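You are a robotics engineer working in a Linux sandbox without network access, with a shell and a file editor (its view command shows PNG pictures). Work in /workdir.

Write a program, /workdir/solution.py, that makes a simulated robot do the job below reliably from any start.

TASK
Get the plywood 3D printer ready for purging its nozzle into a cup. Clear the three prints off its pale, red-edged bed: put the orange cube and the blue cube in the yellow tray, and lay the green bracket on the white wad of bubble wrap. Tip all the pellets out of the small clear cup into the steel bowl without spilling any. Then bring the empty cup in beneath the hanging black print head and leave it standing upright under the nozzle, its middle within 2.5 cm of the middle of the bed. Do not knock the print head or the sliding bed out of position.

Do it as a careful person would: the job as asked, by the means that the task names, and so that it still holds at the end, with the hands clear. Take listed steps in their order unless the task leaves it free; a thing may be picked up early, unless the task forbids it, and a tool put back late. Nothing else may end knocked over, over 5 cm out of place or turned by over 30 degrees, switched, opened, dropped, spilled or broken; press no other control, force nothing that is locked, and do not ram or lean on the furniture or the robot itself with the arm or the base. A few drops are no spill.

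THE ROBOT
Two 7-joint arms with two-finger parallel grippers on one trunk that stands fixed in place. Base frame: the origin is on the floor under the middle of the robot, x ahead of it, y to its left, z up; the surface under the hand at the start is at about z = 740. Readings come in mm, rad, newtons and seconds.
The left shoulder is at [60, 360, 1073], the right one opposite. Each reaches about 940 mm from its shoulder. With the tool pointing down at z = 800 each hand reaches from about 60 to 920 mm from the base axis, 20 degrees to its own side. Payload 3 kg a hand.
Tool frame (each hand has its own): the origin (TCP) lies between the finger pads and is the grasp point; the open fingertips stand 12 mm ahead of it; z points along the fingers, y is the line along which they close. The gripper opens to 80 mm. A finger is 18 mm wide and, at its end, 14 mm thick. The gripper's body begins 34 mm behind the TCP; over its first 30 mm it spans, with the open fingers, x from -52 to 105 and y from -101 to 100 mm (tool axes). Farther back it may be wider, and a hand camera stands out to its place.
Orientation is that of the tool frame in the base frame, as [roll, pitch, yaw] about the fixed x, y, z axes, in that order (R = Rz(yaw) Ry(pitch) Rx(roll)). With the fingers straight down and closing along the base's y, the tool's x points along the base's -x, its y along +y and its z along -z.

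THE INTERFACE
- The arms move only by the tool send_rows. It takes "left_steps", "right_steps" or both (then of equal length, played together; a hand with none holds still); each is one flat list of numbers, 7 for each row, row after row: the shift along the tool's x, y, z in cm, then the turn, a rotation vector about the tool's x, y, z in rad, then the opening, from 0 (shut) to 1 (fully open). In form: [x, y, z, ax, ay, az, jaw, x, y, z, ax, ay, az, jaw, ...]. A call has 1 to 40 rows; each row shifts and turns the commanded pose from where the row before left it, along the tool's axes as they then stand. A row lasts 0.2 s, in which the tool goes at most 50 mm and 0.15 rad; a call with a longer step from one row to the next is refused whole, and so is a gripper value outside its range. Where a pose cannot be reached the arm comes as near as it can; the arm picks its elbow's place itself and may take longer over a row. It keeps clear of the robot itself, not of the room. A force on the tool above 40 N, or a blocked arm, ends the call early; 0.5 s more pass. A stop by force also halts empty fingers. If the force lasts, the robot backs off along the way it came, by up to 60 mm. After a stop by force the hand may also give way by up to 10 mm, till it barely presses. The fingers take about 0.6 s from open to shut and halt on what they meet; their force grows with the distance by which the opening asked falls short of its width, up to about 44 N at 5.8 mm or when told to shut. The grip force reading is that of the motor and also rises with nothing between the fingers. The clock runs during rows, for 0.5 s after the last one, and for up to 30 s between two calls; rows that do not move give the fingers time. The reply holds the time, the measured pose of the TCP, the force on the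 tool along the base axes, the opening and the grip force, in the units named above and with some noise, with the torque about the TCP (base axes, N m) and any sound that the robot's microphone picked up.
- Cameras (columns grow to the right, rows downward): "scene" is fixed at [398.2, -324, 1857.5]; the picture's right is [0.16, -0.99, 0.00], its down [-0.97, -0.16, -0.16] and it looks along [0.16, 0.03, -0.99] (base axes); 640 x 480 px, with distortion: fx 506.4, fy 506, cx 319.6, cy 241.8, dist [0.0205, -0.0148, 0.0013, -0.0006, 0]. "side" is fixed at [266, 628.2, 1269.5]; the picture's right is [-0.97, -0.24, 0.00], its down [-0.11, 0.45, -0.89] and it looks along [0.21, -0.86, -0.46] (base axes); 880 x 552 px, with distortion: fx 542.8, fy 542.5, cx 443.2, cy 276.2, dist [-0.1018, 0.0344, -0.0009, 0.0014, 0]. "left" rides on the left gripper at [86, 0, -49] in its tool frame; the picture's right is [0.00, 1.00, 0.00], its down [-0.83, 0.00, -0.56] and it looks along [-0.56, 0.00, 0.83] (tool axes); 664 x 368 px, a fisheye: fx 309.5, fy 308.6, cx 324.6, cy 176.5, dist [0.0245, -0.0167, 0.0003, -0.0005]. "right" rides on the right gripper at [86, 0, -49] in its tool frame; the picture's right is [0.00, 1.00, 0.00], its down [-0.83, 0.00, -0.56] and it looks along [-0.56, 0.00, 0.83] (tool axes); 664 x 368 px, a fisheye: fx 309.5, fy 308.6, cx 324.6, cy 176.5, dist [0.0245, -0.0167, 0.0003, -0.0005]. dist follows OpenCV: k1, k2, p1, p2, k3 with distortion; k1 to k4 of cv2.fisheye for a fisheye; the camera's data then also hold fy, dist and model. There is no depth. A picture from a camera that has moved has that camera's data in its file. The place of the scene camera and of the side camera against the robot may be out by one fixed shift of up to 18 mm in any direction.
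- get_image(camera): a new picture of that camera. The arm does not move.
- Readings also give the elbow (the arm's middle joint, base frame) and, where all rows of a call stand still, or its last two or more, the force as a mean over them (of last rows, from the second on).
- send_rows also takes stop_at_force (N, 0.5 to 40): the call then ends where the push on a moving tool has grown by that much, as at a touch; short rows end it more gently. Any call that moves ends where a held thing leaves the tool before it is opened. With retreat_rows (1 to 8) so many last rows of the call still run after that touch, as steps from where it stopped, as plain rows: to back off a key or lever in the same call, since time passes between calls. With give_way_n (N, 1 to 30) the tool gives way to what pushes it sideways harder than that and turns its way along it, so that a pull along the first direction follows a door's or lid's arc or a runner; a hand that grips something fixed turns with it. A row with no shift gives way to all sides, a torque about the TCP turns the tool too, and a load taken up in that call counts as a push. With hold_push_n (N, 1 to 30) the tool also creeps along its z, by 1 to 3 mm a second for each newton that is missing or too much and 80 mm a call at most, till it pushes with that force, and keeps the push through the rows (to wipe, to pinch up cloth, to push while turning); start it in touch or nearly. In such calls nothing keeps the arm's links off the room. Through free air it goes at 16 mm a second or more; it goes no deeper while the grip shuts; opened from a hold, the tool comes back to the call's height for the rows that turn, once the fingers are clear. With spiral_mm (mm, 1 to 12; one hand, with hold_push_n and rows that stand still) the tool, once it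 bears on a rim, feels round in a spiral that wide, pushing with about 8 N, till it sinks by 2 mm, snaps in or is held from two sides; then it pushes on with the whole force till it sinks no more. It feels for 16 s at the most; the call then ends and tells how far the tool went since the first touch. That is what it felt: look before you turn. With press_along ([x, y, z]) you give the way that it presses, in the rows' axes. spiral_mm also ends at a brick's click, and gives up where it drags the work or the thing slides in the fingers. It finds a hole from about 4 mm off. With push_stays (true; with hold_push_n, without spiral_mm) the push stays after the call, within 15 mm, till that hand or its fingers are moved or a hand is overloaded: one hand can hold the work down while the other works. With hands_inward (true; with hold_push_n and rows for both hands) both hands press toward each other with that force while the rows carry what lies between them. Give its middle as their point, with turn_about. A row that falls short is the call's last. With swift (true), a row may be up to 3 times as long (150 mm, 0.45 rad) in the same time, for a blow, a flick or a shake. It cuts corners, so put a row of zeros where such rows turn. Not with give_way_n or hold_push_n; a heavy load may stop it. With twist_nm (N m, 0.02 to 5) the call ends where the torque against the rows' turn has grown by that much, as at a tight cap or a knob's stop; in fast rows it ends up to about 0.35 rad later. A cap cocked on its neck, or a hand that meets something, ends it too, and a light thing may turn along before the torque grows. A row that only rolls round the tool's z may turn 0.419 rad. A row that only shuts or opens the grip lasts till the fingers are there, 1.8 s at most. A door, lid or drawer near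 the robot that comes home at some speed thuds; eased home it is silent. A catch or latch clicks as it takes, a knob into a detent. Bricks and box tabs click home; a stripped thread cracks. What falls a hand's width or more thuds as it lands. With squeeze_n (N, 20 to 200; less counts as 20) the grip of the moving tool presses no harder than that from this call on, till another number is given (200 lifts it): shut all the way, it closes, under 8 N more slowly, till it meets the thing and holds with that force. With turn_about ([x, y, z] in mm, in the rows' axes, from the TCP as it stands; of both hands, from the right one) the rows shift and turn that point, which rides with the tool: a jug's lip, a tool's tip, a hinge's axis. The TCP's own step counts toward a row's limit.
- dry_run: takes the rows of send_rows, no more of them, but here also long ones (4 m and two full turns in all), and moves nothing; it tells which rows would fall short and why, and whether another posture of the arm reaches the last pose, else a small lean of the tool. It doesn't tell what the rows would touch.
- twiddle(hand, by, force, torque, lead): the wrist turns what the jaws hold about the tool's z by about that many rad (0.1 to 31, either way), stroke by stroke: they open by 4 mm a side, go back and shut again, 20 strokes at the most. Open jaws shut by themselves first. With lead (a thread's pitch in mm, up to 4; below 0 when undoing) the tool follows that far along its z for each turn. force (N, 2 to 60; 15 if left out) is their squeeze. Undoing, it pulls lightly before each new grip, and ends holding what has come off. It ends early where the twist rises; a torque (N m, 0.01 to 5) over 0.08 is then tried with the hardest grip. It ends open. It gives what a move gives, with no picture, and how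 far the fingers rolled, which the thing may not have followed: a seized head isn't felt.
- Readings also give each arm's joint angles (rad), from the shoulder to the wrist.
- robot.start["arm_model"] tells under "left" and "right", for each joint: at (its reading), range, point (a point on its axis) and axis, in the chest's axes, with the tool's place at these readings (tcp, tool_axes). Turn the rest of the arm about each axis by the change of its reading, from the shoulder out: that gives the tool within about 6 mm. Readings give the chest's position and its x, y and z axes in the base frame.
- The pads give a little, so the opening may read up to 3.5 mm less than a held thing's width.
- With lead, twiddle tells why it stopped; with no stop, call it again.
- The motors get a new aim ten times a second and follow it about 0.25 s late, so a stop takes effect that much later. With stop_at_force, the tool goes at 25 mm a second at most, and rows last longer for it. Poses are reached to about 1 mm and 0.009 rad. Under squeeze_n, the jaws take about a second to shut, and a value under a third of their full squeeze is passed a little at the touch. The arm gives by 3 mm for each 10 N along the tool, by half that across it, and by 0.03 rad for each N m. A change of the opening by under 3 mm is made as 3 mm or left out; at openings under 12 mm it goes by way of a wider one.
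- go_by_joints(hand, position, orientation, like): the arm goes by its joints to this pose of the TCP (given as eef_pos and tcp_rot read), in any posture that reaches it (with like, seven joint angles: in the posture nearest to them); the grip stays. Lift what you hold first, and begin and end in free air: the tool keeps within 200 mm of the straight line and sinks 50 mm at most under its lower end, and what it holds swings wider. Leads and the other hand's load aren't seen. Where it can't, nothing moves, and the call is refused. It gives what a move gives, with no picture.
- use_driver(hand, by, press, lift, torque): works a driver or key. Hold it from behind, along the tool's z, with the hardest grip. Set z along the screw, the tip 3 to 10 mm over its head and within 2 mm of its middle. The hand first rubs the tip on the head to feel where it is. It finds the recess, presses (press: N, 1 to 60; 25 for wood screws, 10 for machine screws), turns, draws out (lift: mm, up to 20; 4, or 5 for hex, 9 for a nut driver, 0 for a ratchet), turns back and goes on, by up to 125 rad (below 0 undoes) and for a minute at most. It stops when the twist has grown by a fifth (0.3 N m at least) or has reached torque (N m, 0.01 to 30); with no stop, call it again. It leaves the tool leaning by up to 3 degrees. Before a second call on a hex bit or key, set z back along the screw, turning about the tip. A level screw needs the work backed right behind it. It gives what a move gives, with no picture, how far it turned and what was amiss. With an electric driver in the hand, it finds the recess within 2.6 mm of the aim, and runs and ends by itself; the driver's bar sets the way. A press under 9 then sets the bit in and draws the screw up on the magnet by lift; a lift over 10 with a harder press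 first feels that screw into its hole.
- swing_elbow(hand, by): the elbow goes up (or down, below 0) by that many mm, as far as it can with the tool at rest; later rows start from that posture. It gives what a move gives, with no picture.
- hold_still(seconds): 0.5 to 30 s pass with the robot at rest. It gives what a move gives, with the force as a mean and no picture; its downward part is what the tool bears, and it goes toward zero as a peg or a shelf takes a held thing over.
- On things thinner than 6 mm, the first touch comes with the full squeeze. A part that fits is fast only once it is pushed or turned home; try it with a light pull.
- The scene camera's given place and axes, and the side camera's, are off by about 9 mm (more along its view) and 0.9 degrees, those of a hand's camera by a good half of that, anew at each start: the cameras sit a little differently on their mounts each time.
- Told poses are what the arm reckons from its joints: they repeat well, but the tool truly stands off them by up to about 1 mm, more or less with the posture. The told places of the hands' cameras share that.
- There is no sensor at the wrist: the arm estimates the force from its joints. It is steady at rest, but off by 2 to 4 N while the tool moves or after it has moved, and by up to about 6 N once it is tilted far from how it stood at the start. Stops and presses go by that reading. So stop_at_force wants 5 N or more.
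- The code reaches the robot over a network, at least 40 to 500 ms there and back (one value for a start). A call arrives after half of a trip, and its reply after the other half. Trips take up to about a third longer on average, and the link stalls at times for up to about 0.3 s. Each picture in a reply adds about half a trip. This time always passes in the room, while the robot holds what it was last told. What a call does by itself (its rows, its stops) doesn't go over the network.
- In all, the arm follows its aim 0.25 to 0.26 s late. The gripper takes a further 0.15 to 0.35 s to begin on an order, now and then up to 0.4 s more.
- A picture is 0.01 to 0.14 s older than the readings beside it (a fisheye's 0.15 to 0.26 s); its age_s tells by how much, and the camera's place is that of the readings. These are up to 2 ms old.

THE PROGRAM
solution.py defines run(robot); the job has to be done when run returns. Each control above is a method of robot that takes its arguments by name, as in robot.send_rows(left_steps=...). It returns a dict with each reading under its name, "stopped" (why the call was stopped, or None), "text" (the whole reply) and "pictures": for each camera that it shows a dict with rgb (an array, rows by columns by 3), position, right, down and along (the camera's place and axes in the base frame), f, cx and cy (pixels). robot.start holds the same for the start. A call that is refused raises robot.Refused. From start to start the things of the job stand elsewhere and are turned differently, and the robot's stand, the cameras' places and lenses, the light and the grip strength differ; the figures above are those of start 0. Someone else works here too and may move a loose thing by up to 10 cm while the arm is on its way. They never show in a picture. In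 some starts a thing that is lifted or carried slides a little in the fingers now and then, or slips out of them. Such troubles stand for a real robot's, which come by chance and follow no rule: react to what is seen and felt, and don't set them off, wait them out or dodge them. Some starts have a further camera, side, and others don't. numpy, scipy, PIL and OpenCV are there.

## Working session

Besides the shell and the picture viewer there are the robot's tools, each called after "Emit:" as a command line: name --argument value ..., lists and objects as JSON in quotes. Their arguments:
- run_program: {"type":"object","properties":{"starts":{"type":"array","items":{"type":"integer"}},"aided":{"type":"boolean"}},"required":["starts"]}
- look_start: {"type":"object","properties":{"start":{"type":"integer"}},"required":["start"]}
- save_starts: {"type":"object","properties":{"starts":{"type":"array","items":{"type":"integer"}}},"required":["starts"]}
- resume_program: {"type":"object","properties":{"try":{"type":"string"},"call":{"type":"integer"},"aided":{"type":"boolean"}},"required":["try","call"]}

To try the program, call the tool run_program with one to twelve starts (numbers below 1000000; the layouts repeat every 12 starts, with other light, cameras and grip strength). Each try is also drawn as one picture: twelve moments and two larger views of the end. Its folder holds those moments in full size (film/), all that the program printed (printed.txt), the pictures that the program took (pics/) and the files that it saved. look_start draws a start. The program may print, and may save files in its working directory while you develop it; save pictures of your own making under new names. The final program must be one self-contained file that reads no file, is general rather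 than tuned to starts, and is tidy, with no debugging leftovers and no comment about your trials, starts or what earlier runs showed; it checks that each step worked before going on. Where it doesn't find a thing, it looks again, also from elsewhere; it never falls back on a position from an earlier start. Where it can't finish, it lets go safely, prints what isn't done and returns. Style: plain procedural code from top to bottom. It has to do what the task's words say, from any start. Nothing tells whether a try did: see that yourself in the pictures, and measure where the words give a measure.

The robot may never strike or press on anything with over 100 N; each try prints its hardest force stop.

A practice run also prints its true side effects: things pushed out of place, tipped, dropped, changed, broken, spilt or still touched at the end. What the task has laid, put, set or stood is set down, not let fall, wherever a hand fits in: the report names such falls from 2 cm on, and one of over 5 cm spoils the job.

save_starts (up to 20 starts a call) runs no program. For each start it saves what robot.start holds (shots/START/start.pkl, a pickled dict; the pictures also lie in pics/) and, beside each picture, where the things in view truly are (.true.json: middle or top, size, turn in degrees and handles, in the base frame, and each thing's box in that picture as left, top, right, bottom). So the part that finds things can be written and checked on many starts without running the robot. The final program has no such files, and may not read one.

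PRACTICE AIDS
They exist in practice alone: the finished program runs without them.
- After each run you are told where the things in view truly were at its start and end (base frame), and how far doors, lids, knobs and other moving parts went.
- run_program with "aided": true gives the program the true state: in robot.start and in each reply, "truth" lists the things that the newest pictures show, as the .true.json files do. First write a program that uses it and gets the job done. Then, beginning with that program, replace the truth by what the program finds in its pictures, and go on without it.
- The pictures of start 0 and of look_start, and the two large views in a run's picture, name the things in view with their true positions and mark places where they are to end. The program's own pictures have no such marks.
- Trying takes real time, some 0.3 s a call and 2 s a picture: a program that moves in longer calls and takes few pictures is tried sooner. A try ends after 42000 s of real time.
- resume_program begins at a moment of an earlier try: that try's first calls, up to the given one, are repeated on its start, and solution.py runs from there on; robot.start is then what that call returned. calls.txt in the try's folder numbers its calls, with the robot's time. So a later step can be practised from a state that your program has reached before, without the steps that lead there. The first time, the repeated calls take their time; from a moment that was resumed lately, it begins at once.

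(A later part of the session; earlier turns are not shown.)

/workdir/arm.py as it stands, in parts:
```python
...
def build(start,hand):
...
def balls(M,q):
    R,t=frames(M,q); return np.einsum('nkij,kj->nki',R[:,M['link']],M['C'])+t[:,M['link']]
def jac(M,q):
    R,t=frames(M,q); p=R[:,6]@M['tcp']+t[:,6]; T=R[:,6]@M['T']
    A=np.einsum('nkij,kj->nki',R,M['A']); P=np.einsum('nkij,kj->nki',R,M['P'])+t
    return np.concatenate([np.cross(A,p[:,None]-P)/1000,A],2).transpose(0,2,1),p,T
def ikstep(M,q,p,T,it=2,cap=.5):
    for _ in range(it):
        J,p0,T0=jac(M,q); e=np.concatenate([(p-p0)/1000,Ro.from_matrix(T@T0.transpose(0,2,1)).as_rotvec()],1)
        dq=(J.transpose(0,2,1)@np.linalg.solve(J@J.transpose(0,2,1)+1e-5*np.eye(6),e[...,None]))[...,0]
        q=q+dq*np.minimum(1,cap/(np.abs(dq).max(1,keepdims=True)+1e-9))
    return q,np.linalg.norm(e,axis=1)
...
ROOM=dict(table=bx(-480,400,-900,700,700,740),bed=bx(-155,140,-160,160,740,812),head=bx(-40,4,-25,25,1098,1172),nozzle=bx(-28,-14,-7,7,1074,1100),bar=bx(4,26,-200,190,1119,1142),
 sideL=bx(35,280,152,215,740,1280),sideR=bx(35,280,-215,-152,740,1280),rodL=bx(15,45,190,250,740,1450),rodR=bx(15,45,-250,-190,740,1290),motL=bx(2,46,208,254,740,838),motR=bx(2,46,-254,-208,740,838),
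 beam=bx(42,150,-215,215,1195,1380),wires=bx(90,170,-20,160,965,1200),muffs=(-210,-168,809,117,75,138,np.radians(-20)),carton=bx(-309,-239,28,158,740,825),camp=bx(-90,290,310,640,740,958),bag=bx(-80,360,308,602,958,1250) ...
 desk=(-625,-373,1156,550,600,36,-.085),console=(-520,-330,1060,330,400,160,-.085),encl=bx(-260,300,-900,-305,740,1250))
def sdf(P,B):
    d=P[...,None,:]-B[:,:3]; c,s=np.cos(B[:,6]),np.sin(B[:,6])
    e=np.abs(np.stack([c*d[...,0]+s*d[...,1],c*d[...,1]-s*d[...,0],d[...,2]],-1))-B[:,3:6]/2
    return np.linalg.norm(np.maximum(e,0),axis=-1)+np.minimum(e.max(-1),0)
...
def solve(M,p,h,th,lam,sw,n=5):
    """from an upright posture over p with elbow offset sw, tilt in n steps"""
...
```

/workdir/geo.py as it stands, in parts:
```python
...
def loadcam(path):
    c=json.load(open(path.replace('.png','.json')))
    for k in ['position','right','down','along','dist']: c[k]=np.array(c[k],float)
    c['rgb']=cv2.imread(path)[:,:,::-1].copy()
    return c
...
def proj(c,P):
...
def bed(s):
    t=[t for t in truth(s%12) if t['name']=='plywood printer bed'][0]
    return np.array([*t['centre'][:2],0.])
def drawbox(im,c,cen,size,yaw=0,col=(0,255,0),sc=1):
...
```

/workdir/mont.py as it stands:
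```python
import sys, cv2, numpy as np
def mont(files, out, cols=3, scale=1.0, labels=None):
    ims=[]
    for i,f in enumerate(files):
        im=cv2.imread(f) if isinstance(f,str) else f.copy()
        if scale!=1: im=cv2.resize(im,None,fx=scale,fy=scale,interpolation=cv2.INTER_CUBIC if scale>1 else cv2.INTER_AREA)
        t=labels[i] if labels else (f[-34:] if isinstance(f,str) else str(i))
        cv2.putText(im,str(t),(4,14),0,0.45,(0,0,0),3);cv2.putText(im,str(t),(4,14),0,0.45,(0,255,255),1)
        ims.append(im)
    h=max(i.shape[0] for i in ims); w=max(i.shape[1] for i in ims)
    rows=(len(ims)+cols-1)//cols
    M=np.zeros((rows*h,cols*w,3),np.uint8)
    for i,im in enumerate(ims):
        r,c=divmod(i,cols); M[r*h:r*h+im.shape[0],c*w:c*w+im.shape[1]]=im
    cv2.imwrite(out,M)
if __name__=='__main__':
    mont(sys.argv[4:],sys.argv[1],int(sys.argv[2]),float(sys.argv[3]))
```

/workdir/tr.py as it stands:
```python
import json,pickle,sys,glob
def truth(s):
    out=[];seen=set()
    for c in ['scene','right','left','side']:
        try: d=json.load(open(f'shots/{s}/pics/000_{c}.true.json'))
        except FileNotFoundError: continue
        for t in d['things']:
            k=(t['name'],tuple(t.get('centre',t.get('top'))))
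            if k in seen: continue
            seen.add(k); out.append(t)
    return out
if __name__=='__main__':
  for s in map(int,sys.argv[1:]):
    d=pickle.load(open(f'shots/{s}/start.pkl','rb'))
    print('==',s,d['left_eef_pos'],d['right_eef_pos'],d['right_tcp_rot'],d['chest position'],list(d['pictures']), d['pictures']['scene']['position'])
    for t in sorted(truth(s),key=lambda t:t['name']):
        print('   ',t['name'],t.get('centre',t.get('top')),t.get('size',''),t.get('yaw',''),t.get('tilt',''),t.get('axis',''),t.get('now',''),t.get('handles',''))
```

View /workdir/tmp/m.png

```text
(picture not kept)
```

```bash
cd /workdir && cat refine.py | head -50; cat ov.py; cat > z1.py <<'E'
import cv2,pickle,numpy as np
from mont import mont
from geo import *
from scipy.spatial.transform import Rotation as Ro
C=pickle.load(open('tmp/cams.pkl','rb')); print(type(C),list(C)[:5])
E
python3 z1.py
```

```text
import numpy; numpy.set_printoptions(suppress=True)
from geo import *
from scipy.optimize import least_squares
from scipy.spatial.transform import Rotation as Ro
V=np.array([[i,j,k] for i in(-.5,.5) for j in(-.5,.5) for k in(-.5,.5)])
def corners(t):
    return (V*t['size'])@Ro.from_euler('z',t['yaw'],degrees=True).as_matrix().T+t['centre']
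def adj(c,x):
    c=dict(c); R=Ro.from_rotvec(x[3:]).as_matrix()
    c['position']=c['position']+x[:3]
    for k in('right','down','along'): c[k]=R@c[k]
    return c
def bb(c,P):
    uv=proj(c,P); return np.r_[uv.min(0),uv.max(0)]
a=np.linspace(0,6.283,40)
def pts(t):
    if t['name']=='sorting bowl': return np.r_[np.c_[59*np.cos(a),59*np.sin(a),0*a+23],np.c_[35*np.cos(a),35*np.sin(a),0*a-23]]+t['centre']
    return corners(t)
def inside(c,b): return b[0]>3 and b[1]>3 and b[2]<2*c['cx']-12 and b[3]<2*c['cy']-12
def refined(s,cam):
    c=loadcam(f'shots/{s}/pics/000_{cam}.png')
    T=[t for t in json.load(open(f'shots/{s}/pics/000_{cam}.true.json'))['things'] if 'box' in t and t['name'] in('test cube','small carton','camping carton','sorting bowl')]
    T=[t for t in T if np.isfinite(bb(c,pts(t))).all() and inside(c,t['box']) and inside(c,bb(c,pts(t)))]
    def f(x):
        cc=adj(c,x); return np.nan_to_num(np.r_[np.concatenate([[0]]+[bb(cc,pts(t))-t['box'] for t in T]),x[:3]/9*.6,x[3:]/.012*.6])
    r=least_squares(f,np.zeros(6),x_scale=[1,1,1,.001,.001,.001],loss='soft_l1')
    c=adj(c,r.x); c['position']=c['position']-bed(s); c['res']=np.abs(r.fun[:-6]).mean(); c['x']=r.x
    return c
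if __name__=='__main__':
    C={}
    for s in range(40):
        for cam in('scene','side','right','left'):
            c=refined(s,cam); c.pop('rgb'); C[s,cam]=c
            if s<5: print(s,cam,round(c['res'],2),c['x'][:3].round(1),np.degrees(c['x'][3:]).round(2))
    pickle.dump(C,open('tmp/cams.pkl','wb'))
    for name,x0 in(('plywood printer print head',[-45,-30,1080,5,30,1180]),('plywood printer gantry',[4,-180,1120,24,170,1140]),('plywood printer bed',[-140,-140,796,140,140,812])):
        O=[]
        for (s,cam),c in C.items():
            if cam in('scene','side'):
                for t in json.load(open(f'shots/{s}/pics/000_{cam}.true.json'))['things']:
                    if t['name']==name and 'box' in t and inside(c,t['box']) and c['res']<.8: O.append((c,t['box']))
        def f(x):
            P=(V+.5)*(x[3:6]-x[:3])+x[:3]
            if len(x)>6: P=np.r_[P,[[x[6],0,x[7]]]]
            return np.nan_to_num(np.concatenate([bb(c,P)-b for c,b in O]))
        if 'head' in name: x0=x0+[-19,1060]
        r=least_squares(f,np.array(x0,float),loss='soft_l1'); print(name,r.x.round(1),np.abs(r.fun).mean(),len(O))
from geo import *
from mont import mont
import sys
C=pickle.load(open('tmp/cams.pkl','rb'))
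def crop(s,cam,box=None,sc=2,B=(),grid=False):
    c=C[s,cam]; im=cv2.imread(f'shots/{s}/pics/000_{cam}.png'); im=cv2.resize(im,None,fx=sc,fy=sc,interpolation=cv2.INTER_CUBIC)
    im=(255*(im/255.)**.75).astype(np.uint8)
    for b in B: drawbox(im,c,np.array(b[0],float),np.array(b[1],float),b[2],sc=sc,col=b[3] if len(b)>3 else (0,255,0))
    if box is None: box=(0,0,im.shape[1]//sc,im.shape[0]//sc)
    if grid:
        for x in range(0,900,50):
            for y in range(0,600,50):
                p=(int((x+.5)*sc),int((y+.5)*sc)); cv2.drawMarker(im,p,(255,0,255),0,7); cv2.putText(im,f'{x},{y}',(p[0]+3,p[1]-3),0,.33,(255,0,255))
    return im[int(box[1]*sc):int(box[3]*sc),int(box[0]*sc):int(box[2]*sc)]
def T(*obs):
    return tri([(C[s,cam]['position'],rays(C[s,cam],[uv])[0]) for s,cam,uv in obs])
<class 'dict'> [(0, 'scene'), (0, 'side'), (0, 'right'), (0, 'left'), (1, 'scene')]
```

```bash
cd /workdir && cat > z1.py <<'E'
import cv2,pickle,numpy as np
from mont import mont
from geo import *
from scipy.spatial.transform import Rotation as Ro
C=pickle.load(open('tmp/cams.pkl','rb'))
log,pics,_=pickle.load(open('runs/005_start0/exp1.pkl','rb'))
V=np.array([[i,j,k] for i in(0,1) for j in(0,1) for k in(0,1)])
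lo,hi=np.array([-52,-45,-75]),np.array([-27,45,-50])
def show(rgb,cam,s,r,h):
    P=np.array(r[h+'_eef_pos'])-bed(s);R=Ro.from_euler('xyz',r[h+'_tcp_rot']).as_matrix()
    c=P+R@[-30,0,-60]; uv=proj(cam,c)[0]
    if not np.isfinite(uv).all() or uv.min()<25 or uv[0]>rgb.shape[1]-25 or uv[1]>rgb.shape[0]-25: return
    u,v=uv.astype(int); w=int(75*cam['f']/np.linalg.norm(c-cam['position'])); k=150/w
    im=cv2.copyMakeBorder(rgb[:,:,::-1],w,w,w,w,0)[v:v+2*w,u:u+2*w]; im=cv2.resize(im,(300,300),interpolation=cv2.INTER_CUBIC)
    q=(proj(cam,P+(lo+V*(hi-lo))@R.T)-[u-w,v-w]+.5)*k
    for a in range(8):
        for b in range(a):
            if np.abs(V[a]-V[b]).sum()==1: cv2.line(im,tuple(q[a].astype(int)),tuple(q[b].astype(int)),(0,255,0),1)
    return im
out=[show(p['rgb'],C[0,'side'],0,r,'right') for c,p,r,t in pics if c=='side'][:2]
for s in range(40):
    st=pickle.load(open(f'shots/{s}/start.pkl','rb'))
    for h in('left','right'):
        cam=C[s,'side']
        if cam['res']<.6 and cam['position'][0]+bed(s)[0]>st[h+'_eef_pos'][0]-30:
            im=show(st['pictures']['side']['rgb'],cam,s,st,h)
            if im is not None: out.append(im)
mont(out[:10],'tmp/m.png',5)
E
python3 z1.py
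```

```text
(no output)
```

View /workdir/tmp/m.png

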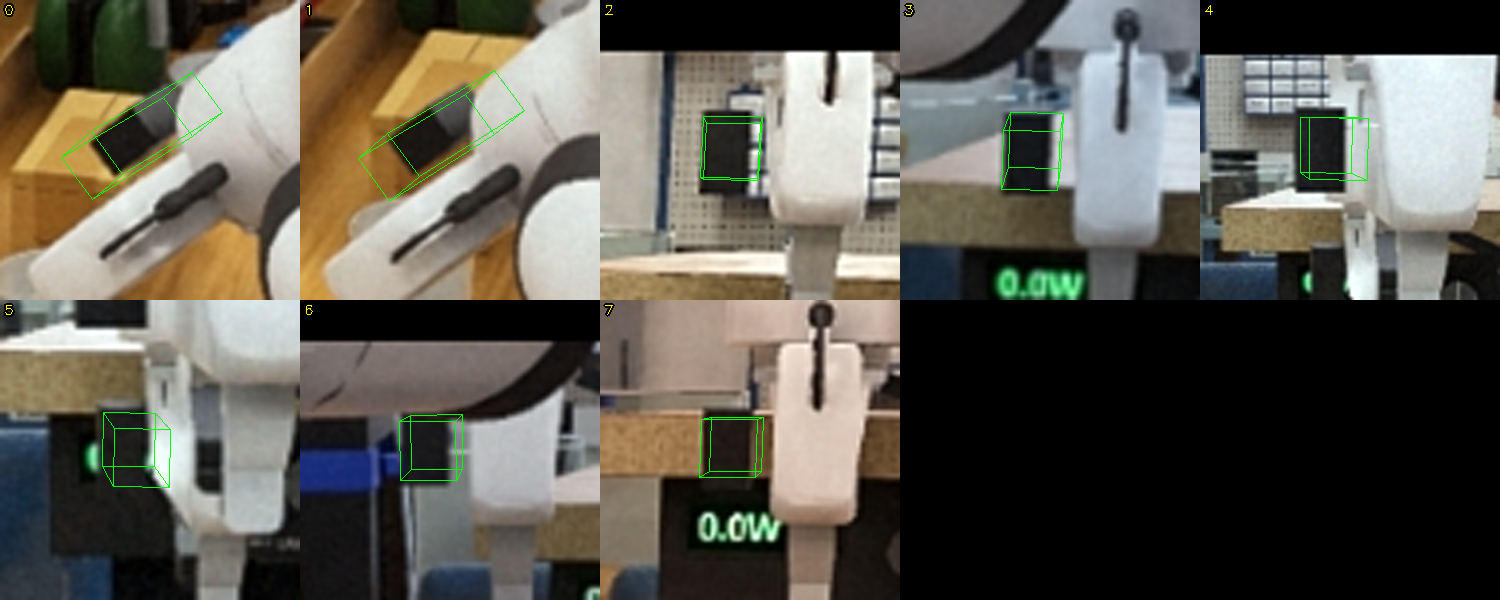

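```bash
cd /workdir; grep -n "go_by\|swing" runs/004_start0/solution.py runs/003_start0/solution.py | cut -c1-400; grep -n -B1 -A1 "go_by" runs/004_start0/calls.txt | cut -c1-250; tail -12 runs/004_start0/printed.txt | cut -c1-300
```

```text
runs/004_start0/solution.py:45:    r=robot.go_by_joints(hand='right',position=S['r']['right_eef_pos'],orientation=S['r']['right_tcp_rot'],like=list(q2)); print(q,q2,r['text']); S['r']=r
runs/003_start0/solution.py:45:    r=robot.go_by_joints(hand='right',position=S['r']['right_eef_pos'],orientation=S['r']['right_tcp_rot'],like=list(q2)); print(q,q2,r['text']); S['r']=r
61-61 71.2 s dry_run
62:62 72.6 s go_by_joints
63-63 73.5 s send_rows
right_eef_pos: [499.5, -200.3, 959.5]
right_tcp_rot: [-3.14, -0.006, 3.142]
right_wrist_force: [0.2, -0.2, -0.8]
right_wrist_torque: [-0.04, -0.12, 0.06]
right_gripper_width: 0.0
right_grip_force: 34.2
right_joint angles: [1.386, -0.136, -1.042, 2.466, -0.171, 0.757, 0.475]
right_elbow: [130.1, -375.0, 1392.1]
right joints allow a turn about the tool's z of: [1.571, -4.712]
chest position: [0.1, -0.0, 1072.9]
chest axes: [[1.0, 0.0, 0.0], [0.0, 1.0, 0.0], [0.0, 0.0, 1.0]]
cpu 0.09367918968200684
```

```bash
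cd /workdir && cat > e2.py <<'E'

def plan(start):
    M=build(start,'right'); Q=[]
    for p,h,th,la,sw in(((480,-250,1100),180,0,0,0),((520,-200,1000),180,0,0,.6),((520,-200,1000),300,0,0,0),((560,-300,980),360,40,0,0),((600,-380,1050),360,70,0,0),((500,-100,950),330,70,0,1.),((500,-100,900),330,80,0,1.2),((500,-100,900),330,85,0,1.2),((500,-200,1000),330,20,0,0),((500,-200,1000),90,0,0,0),((500,-200,1000),130,-45,0,0),((500,-200,1000),180,0,0,0)):
        a=lambda v:np.array([v],float)
        q,e=solve(M,a(p),a(h),a(th),a(la),a(sw),n=10); Q.append(np.clip(q[0],M['range'][:,0]+.08,M['range'][:,1]-.08))
    return M,np.array(Q)
def run(robot):
    M,Q=plan(robot.start); r=robot.start
    r=robot.go_by_joints(hand='left',position=[400,430,1200],orientation=[np.pi,0,np.pi],like=[.2,-.5,0,2.3,0,1.3,.2]); print(r['time'],r['left_joint angles'],r['left_eef_pos'])
    for q in Q:
        J,p,T=jac(M,q[None]); t0=r['time']; q0=np.array(r['right_joint angles'])
        try: r=robot.go_by_joints(hand='right',position=p[0].tolist(),orientation=Ro.from_matrix(T[0]).as_euler('xyz').tolist(),like=q.tolist())
        except robot.Refused as e: print('refused',q,e); continue
        q1=np.array(r['right_joint angles'])
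        print(q,'span %.2f dt %.1f'%(np.abs(q-q0).max(),r['time']-t0),'err %.3f'%np.abs(q1-q).max(),r['right_eef_pos']-p[0],r['stopped'],end=' ')
        r=robot.send_rows(right_steps=[0,0,0,0,0,0,1]*4); q2=np.array(r['right_joint angles'])
        r=robot.send_rows(right_steps=[0,0,1,0,0,0,1]*4); q3=np.array(r['right_joint angles'])
        qp,_=ikstep(M,q2[None],p+40*T[:,:,2],T,4)
        print('still %.3f rows %.3f sv %.3f'%(np.abs(q2-q1).max(),np.abs(q3-qp).max(),np.linalg.svd(J[0])[1][-1]))
E
cat arm.py e2.py > solution.py; cat > z1.py <<'E'
from solution import *
import pickle
from geo import bed
st=pickle.load(open('shots/0/start.pkl','rb')); M,Q=plan(st); B=np.array(list(ROOM.values()),float); B[:,:3]+=bed(0)
q0=np.array(st['right_joint angles'])
for q in Q:
    L=np.linspace(q0,q,30); D=sdf(balls(M,L),B)-M['r'][:,None]; print(q,D.min().round(),list(ROOM)[D.min((0,1)).argmin()],(balls(M,L)[...,2]-M['r']).min().round()); q0=q
E
python3 z1.py
```

```text
[ 0.26 -0.37  0.    2.38  0.    1.13  0.26] 62.0 desk 1071.0
[ 0.99 -0.11 -0.65  2.37 -0.09  0.86  0.4 ] 77.0 desk 1032.0
[ 0.33 -0.09  0.    2.37  0.    0.86 -1.76] 85.0 desk 1032.0
[-0.69 -0.03  0.63  2.45 -1.93 -0.06 -1.25] 79.0 bag 999.0
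[ 0.77  0.18 -0.88  2.7  -0.18 -0.5  -2.94] 89.0 desk 959.0
[ 1.92  0.34 -1.11  2.43 -1.39  0.91 -0.62] 84.0 carton 875.0
[ 2.31  1.53 -1.24  2.5   0.12  0.31 -1.38] 93.0 table 823.0
[ 2.34  1.62 -1.22  2.49  0.11  0.35 -1.32] 81.0 table 810.0
[ 0.28 -0.22  0.12  2.57 -0.44  0.62 -1.88] -48.0 table 662.0
[ 0.35 -0.14  0.    2.43  0.    0.85  1.92] 87.0 desk 1011.0
[ 0.28 -0.13  0.28  2.5  -0.99  0.94  2.  ] 89.0 desk 955.0
[ 0.35 -0.14  0.    2.43  0.    0.85  0.35] 89.0 desk 955.0
```

```bash
cd /workdir && sed -i 's/((500,-200,1000),330,20,0,0)/((500,-150,1000),330,20,0,1.2)/' e2.py && cat arm.py e2.py > solution.py && python3 z1.py | tail -5
```

```text
[ 2.34  1.62 -1.22  2.49  0.11  0.35 -1.32] 81.0 table 810.0
[ 1.53 -0.26 -1.01  2.46 -0.77  0.8  -1.55] 64.0 desk 810.0
[ 0.35 -0.14  0.    2.43  0.    0.85  1.92] 64.0 desk 1024.0
[ 0.28 -0.13  0.28  2.5  -0.99  0.94  2.  ] 89.0 desk 955.0
[ 0.35 -0.14  0.    2.43  0.    0.85  0.35] 89.0 desk 955.0
```

Emit:
run_program --starts '[0]' --aided true

```text
start 0: the program ran to its end; ended at 76 s after 37 calls; force stops 0; side effects: none; picture: runs/006_start0/film.png
truly, at the start (base frame, mm): test cube middle [818.0, -481.0, 827.0], turned 43.0 degrees; kitting tray floor top [492.0, 109.0, 743.0], turned 10.0 degrees; test cube middle [797.0, -538.0, 827.0], turned -7.0 degrees; printed bracket middle [692.0, -355.0, 832.0], turned 4.0 degrees; wad of bubble wrap middle [387.0, -484.0, 775.0], turned -98.0 degrees; pellet cup middle [497.0, -181.0, 780.0], turned 168.0 degrees; sorting bowl middle [455.0, -59.0, 763.0], turned 95.0 degrees; plywood printer bed middle [795.0, -455.0, 804.0], slid to 60.0 (shut -60.0, open 60.0); bike load selector dial middle [286.0, -591.0, 1100.0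], turned to 0.0 degrees (shut 0.0, open 120.0); bike desk middle [178.0, -750.0, 1136.0], slid to -0.0 (shut 0.0, open 100.0); small carton middle [521.0, -362.0, 782.0], turned -90.0 degrees
truly, at the end (base frame, mm): test cube middle [818.0, -481.0, 827.0], turned 43.0 degrees; kitting tray floor top [492.0, 109.0, 743.0], turned 10.0 degrees; test cube middle [797.0, -538.0, 827.0], turned -7.0 degrees; printed bracket middle [692.0, -355.0, 832.0], turned 4.0 degrees; wad of bubble wrap middle [387.0, -484.0, 775.0], turned -98.0 degrees; pellet cup middle [497.0, -181.0, 780.0], turned 168.0 degrees; sorting bowl middle [455.0, -59.0, 763.0], turned 95.0 degrees; plywood printer bed middle [795.0, -455.0, 804.0], slid to 60.0 (shut -60.0, open 60.0); small carton middle [521.0, -362.0, 782.0], turned -90.0 degrees; plywood printer power switch middle [839.0, -283.0, 1034.0], turned to -0.0 degrees (shut 0.0, open 50.0); kitting tray middle [492.0, 109.0, 755.0], turned 10.0 degrees; plywood printer print head middle [776.0, -455.0, 1132.0], slid to 0.0 (shut -120.0, open 120.0); plywood printer gantry middle [809.0, -460.0, 1130.0], slid to 240.0 (shut 0.0, open 250.0)
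truly, parts that move: plywood printer bed slides from -60 (shut) to 60 (open) mm: 60 at the start, 60 to 60 on the way, 60 at the end; bike load selector dial turns from 0 (shut) to 120 (open) degrees: 0 at the start, 0 to 0 on the way, 0 at the end; bike desk slides from 0 (shut) to 100 (open) mm: -0 at the start, -0 to -0 on the way, -0 at the end; plywood printer print head slides from -120 (shut) to 120 (open) mm: 0 at the start, 0 to 0 on the way, 0 at the end; plywood printer power switch turns from 0 (shut) to 50 (open) degrees: -0 at the start, -0 to -0 on the way, -0 at the end; plywood printer gantry slides from 0 (shut) to 250 (open) mm: 240 at the start, 240 to 240 on the way, 240 at the end
3.0 [0.157, -0.703, -0.26, 2.361, -0.171, 1.466, -0.024] [400.0, 430.0, 1200.1]
[ 0.26 -0.37  0.    2.38  0.    1.13  0.26] span 0.71 dt 2.2 err 0.009 [-0.1  0.5  0.1] None still 0.002 rows 0.004 sv 0.221
[ 0.99 -0.11 -0.65  2.37 -0.09  0.86  0.4 ] span 0.74 dt 2.0 err 0.070 [-0.4 -0.  -0.1] None still 0.002 rows 0.012 sv 0.157
[ 0.33 -0.09  0.    2.37  0.    0.86 -1.76] span 2.11 dt 3.8 err 0.126 [-0.2  0.1  0.1] None still 0.002 rows 0.006 sv 0.221
[-0.69 -0.03  0.63  2.45 -1.93 -0.06 -1.25] span 1.93 dt 3.4 err 0.412 [0.4 0.2 0. ] None still 0.002 rows 0.070 sv 0.035
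[ 0.77  0.18 -0.88  2.7  -0.18 -0.5  -2.94] span 1.96 dt 3.5 err 0.061 [-0.12  0.33  0.61] None still 0.002 rows 0.061 sv 0.068
[ 1.92  0.34 -1.11  2.43 -1.39  0.91 -0.62] span 2.14 dt 3.7 err 0.061 [-0.1  0.3 -0.6] None still 0.002 rows 0.014 sv 0.120
[ 2.31  1.53 -1.24  2.5   0.12  0.31 -1.38] span 1.57 dt 2.9 err 0.057 [0.2 0.1 0.2] None still 0.002 rows 0.010 sv 0.229
[ 2.34  1.62 -1.22  2.49  0.11  0.35 -1.32] span 0.15 dt 1.1 err 0.070 [-0.2  0.3 -0.4] None still 0.002 rows 0.051 sv 0.228
[ 1.53 -0.26 -1.01  2.46 -0.77  0.8  -1.55] span 1.88 dt 3.9 err 0.060 [-0.5 -0.4  0.2] None still 0.002 rows 0.025 sv 0.116
[ 0.35 -0.14  0.    2.43  0.    0.85  1.92] span 3.54 dt 5.6 err 0.009 [ 0.4  0.1 -0.1] None still 0.002 rows 0.004 sv 0.224
[ 0.28 -0.13  0.28  2.5  -0.99  0.94  2.  ] span 0.99 dt 2.2 err 0.011 [0.5 0.  0.5] None still 0.002 rows 0.003 sv 0.198
[ 0.35 -0.14  0.    2.43  0.    0.85  0.35] span 1.70 dt 3.1 err 0.040 [-0.4  0.3  0.5] None still 0.002 rows 0.005 sv 0.224
```

```bash
cd /workdir
cat > z1.py <<'E'
from geo import *
from mont import mont
from arm import ROOM
out=[]
for n in('004','009','012','014'):
    c=loadcam(f'runs/005_start0/pics/{n}_right.png'); c['position']-=bed(0)
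    sc=1.4; im=cv2.resize(c['rgb'][:,:,::-1],None,fx=sc,fy=sc)
    for k in('sideL','sideR','rodL','rodR','nozzle','bar','motL','motR'):
        b=ROOM[k]; drawbox(im,c,np.array(b[:3],float),np.array(b[3:6],float),0,sc=sc,col=(0,255,0) if 'side' in k else (255,255,0))
    drawbox(im,c,np.array([125,110,1035.]),np.array([70,100,150.]),0,sc=sc,col=(255,0,255)); drawbox(im,c,np.array([95,50,1150.]),np.array([130,160,120.]),0,sc=sc,col=(255,0,255))
    out.append(im)
mont(out,'tmp/m.png',2)
E
python3 z1.py;  python3 mont.py tmp/m2.png 2 1 runs/005_start0/pics/{029,032,034,038,043,056}_right.png
```

```text
(no output)
```

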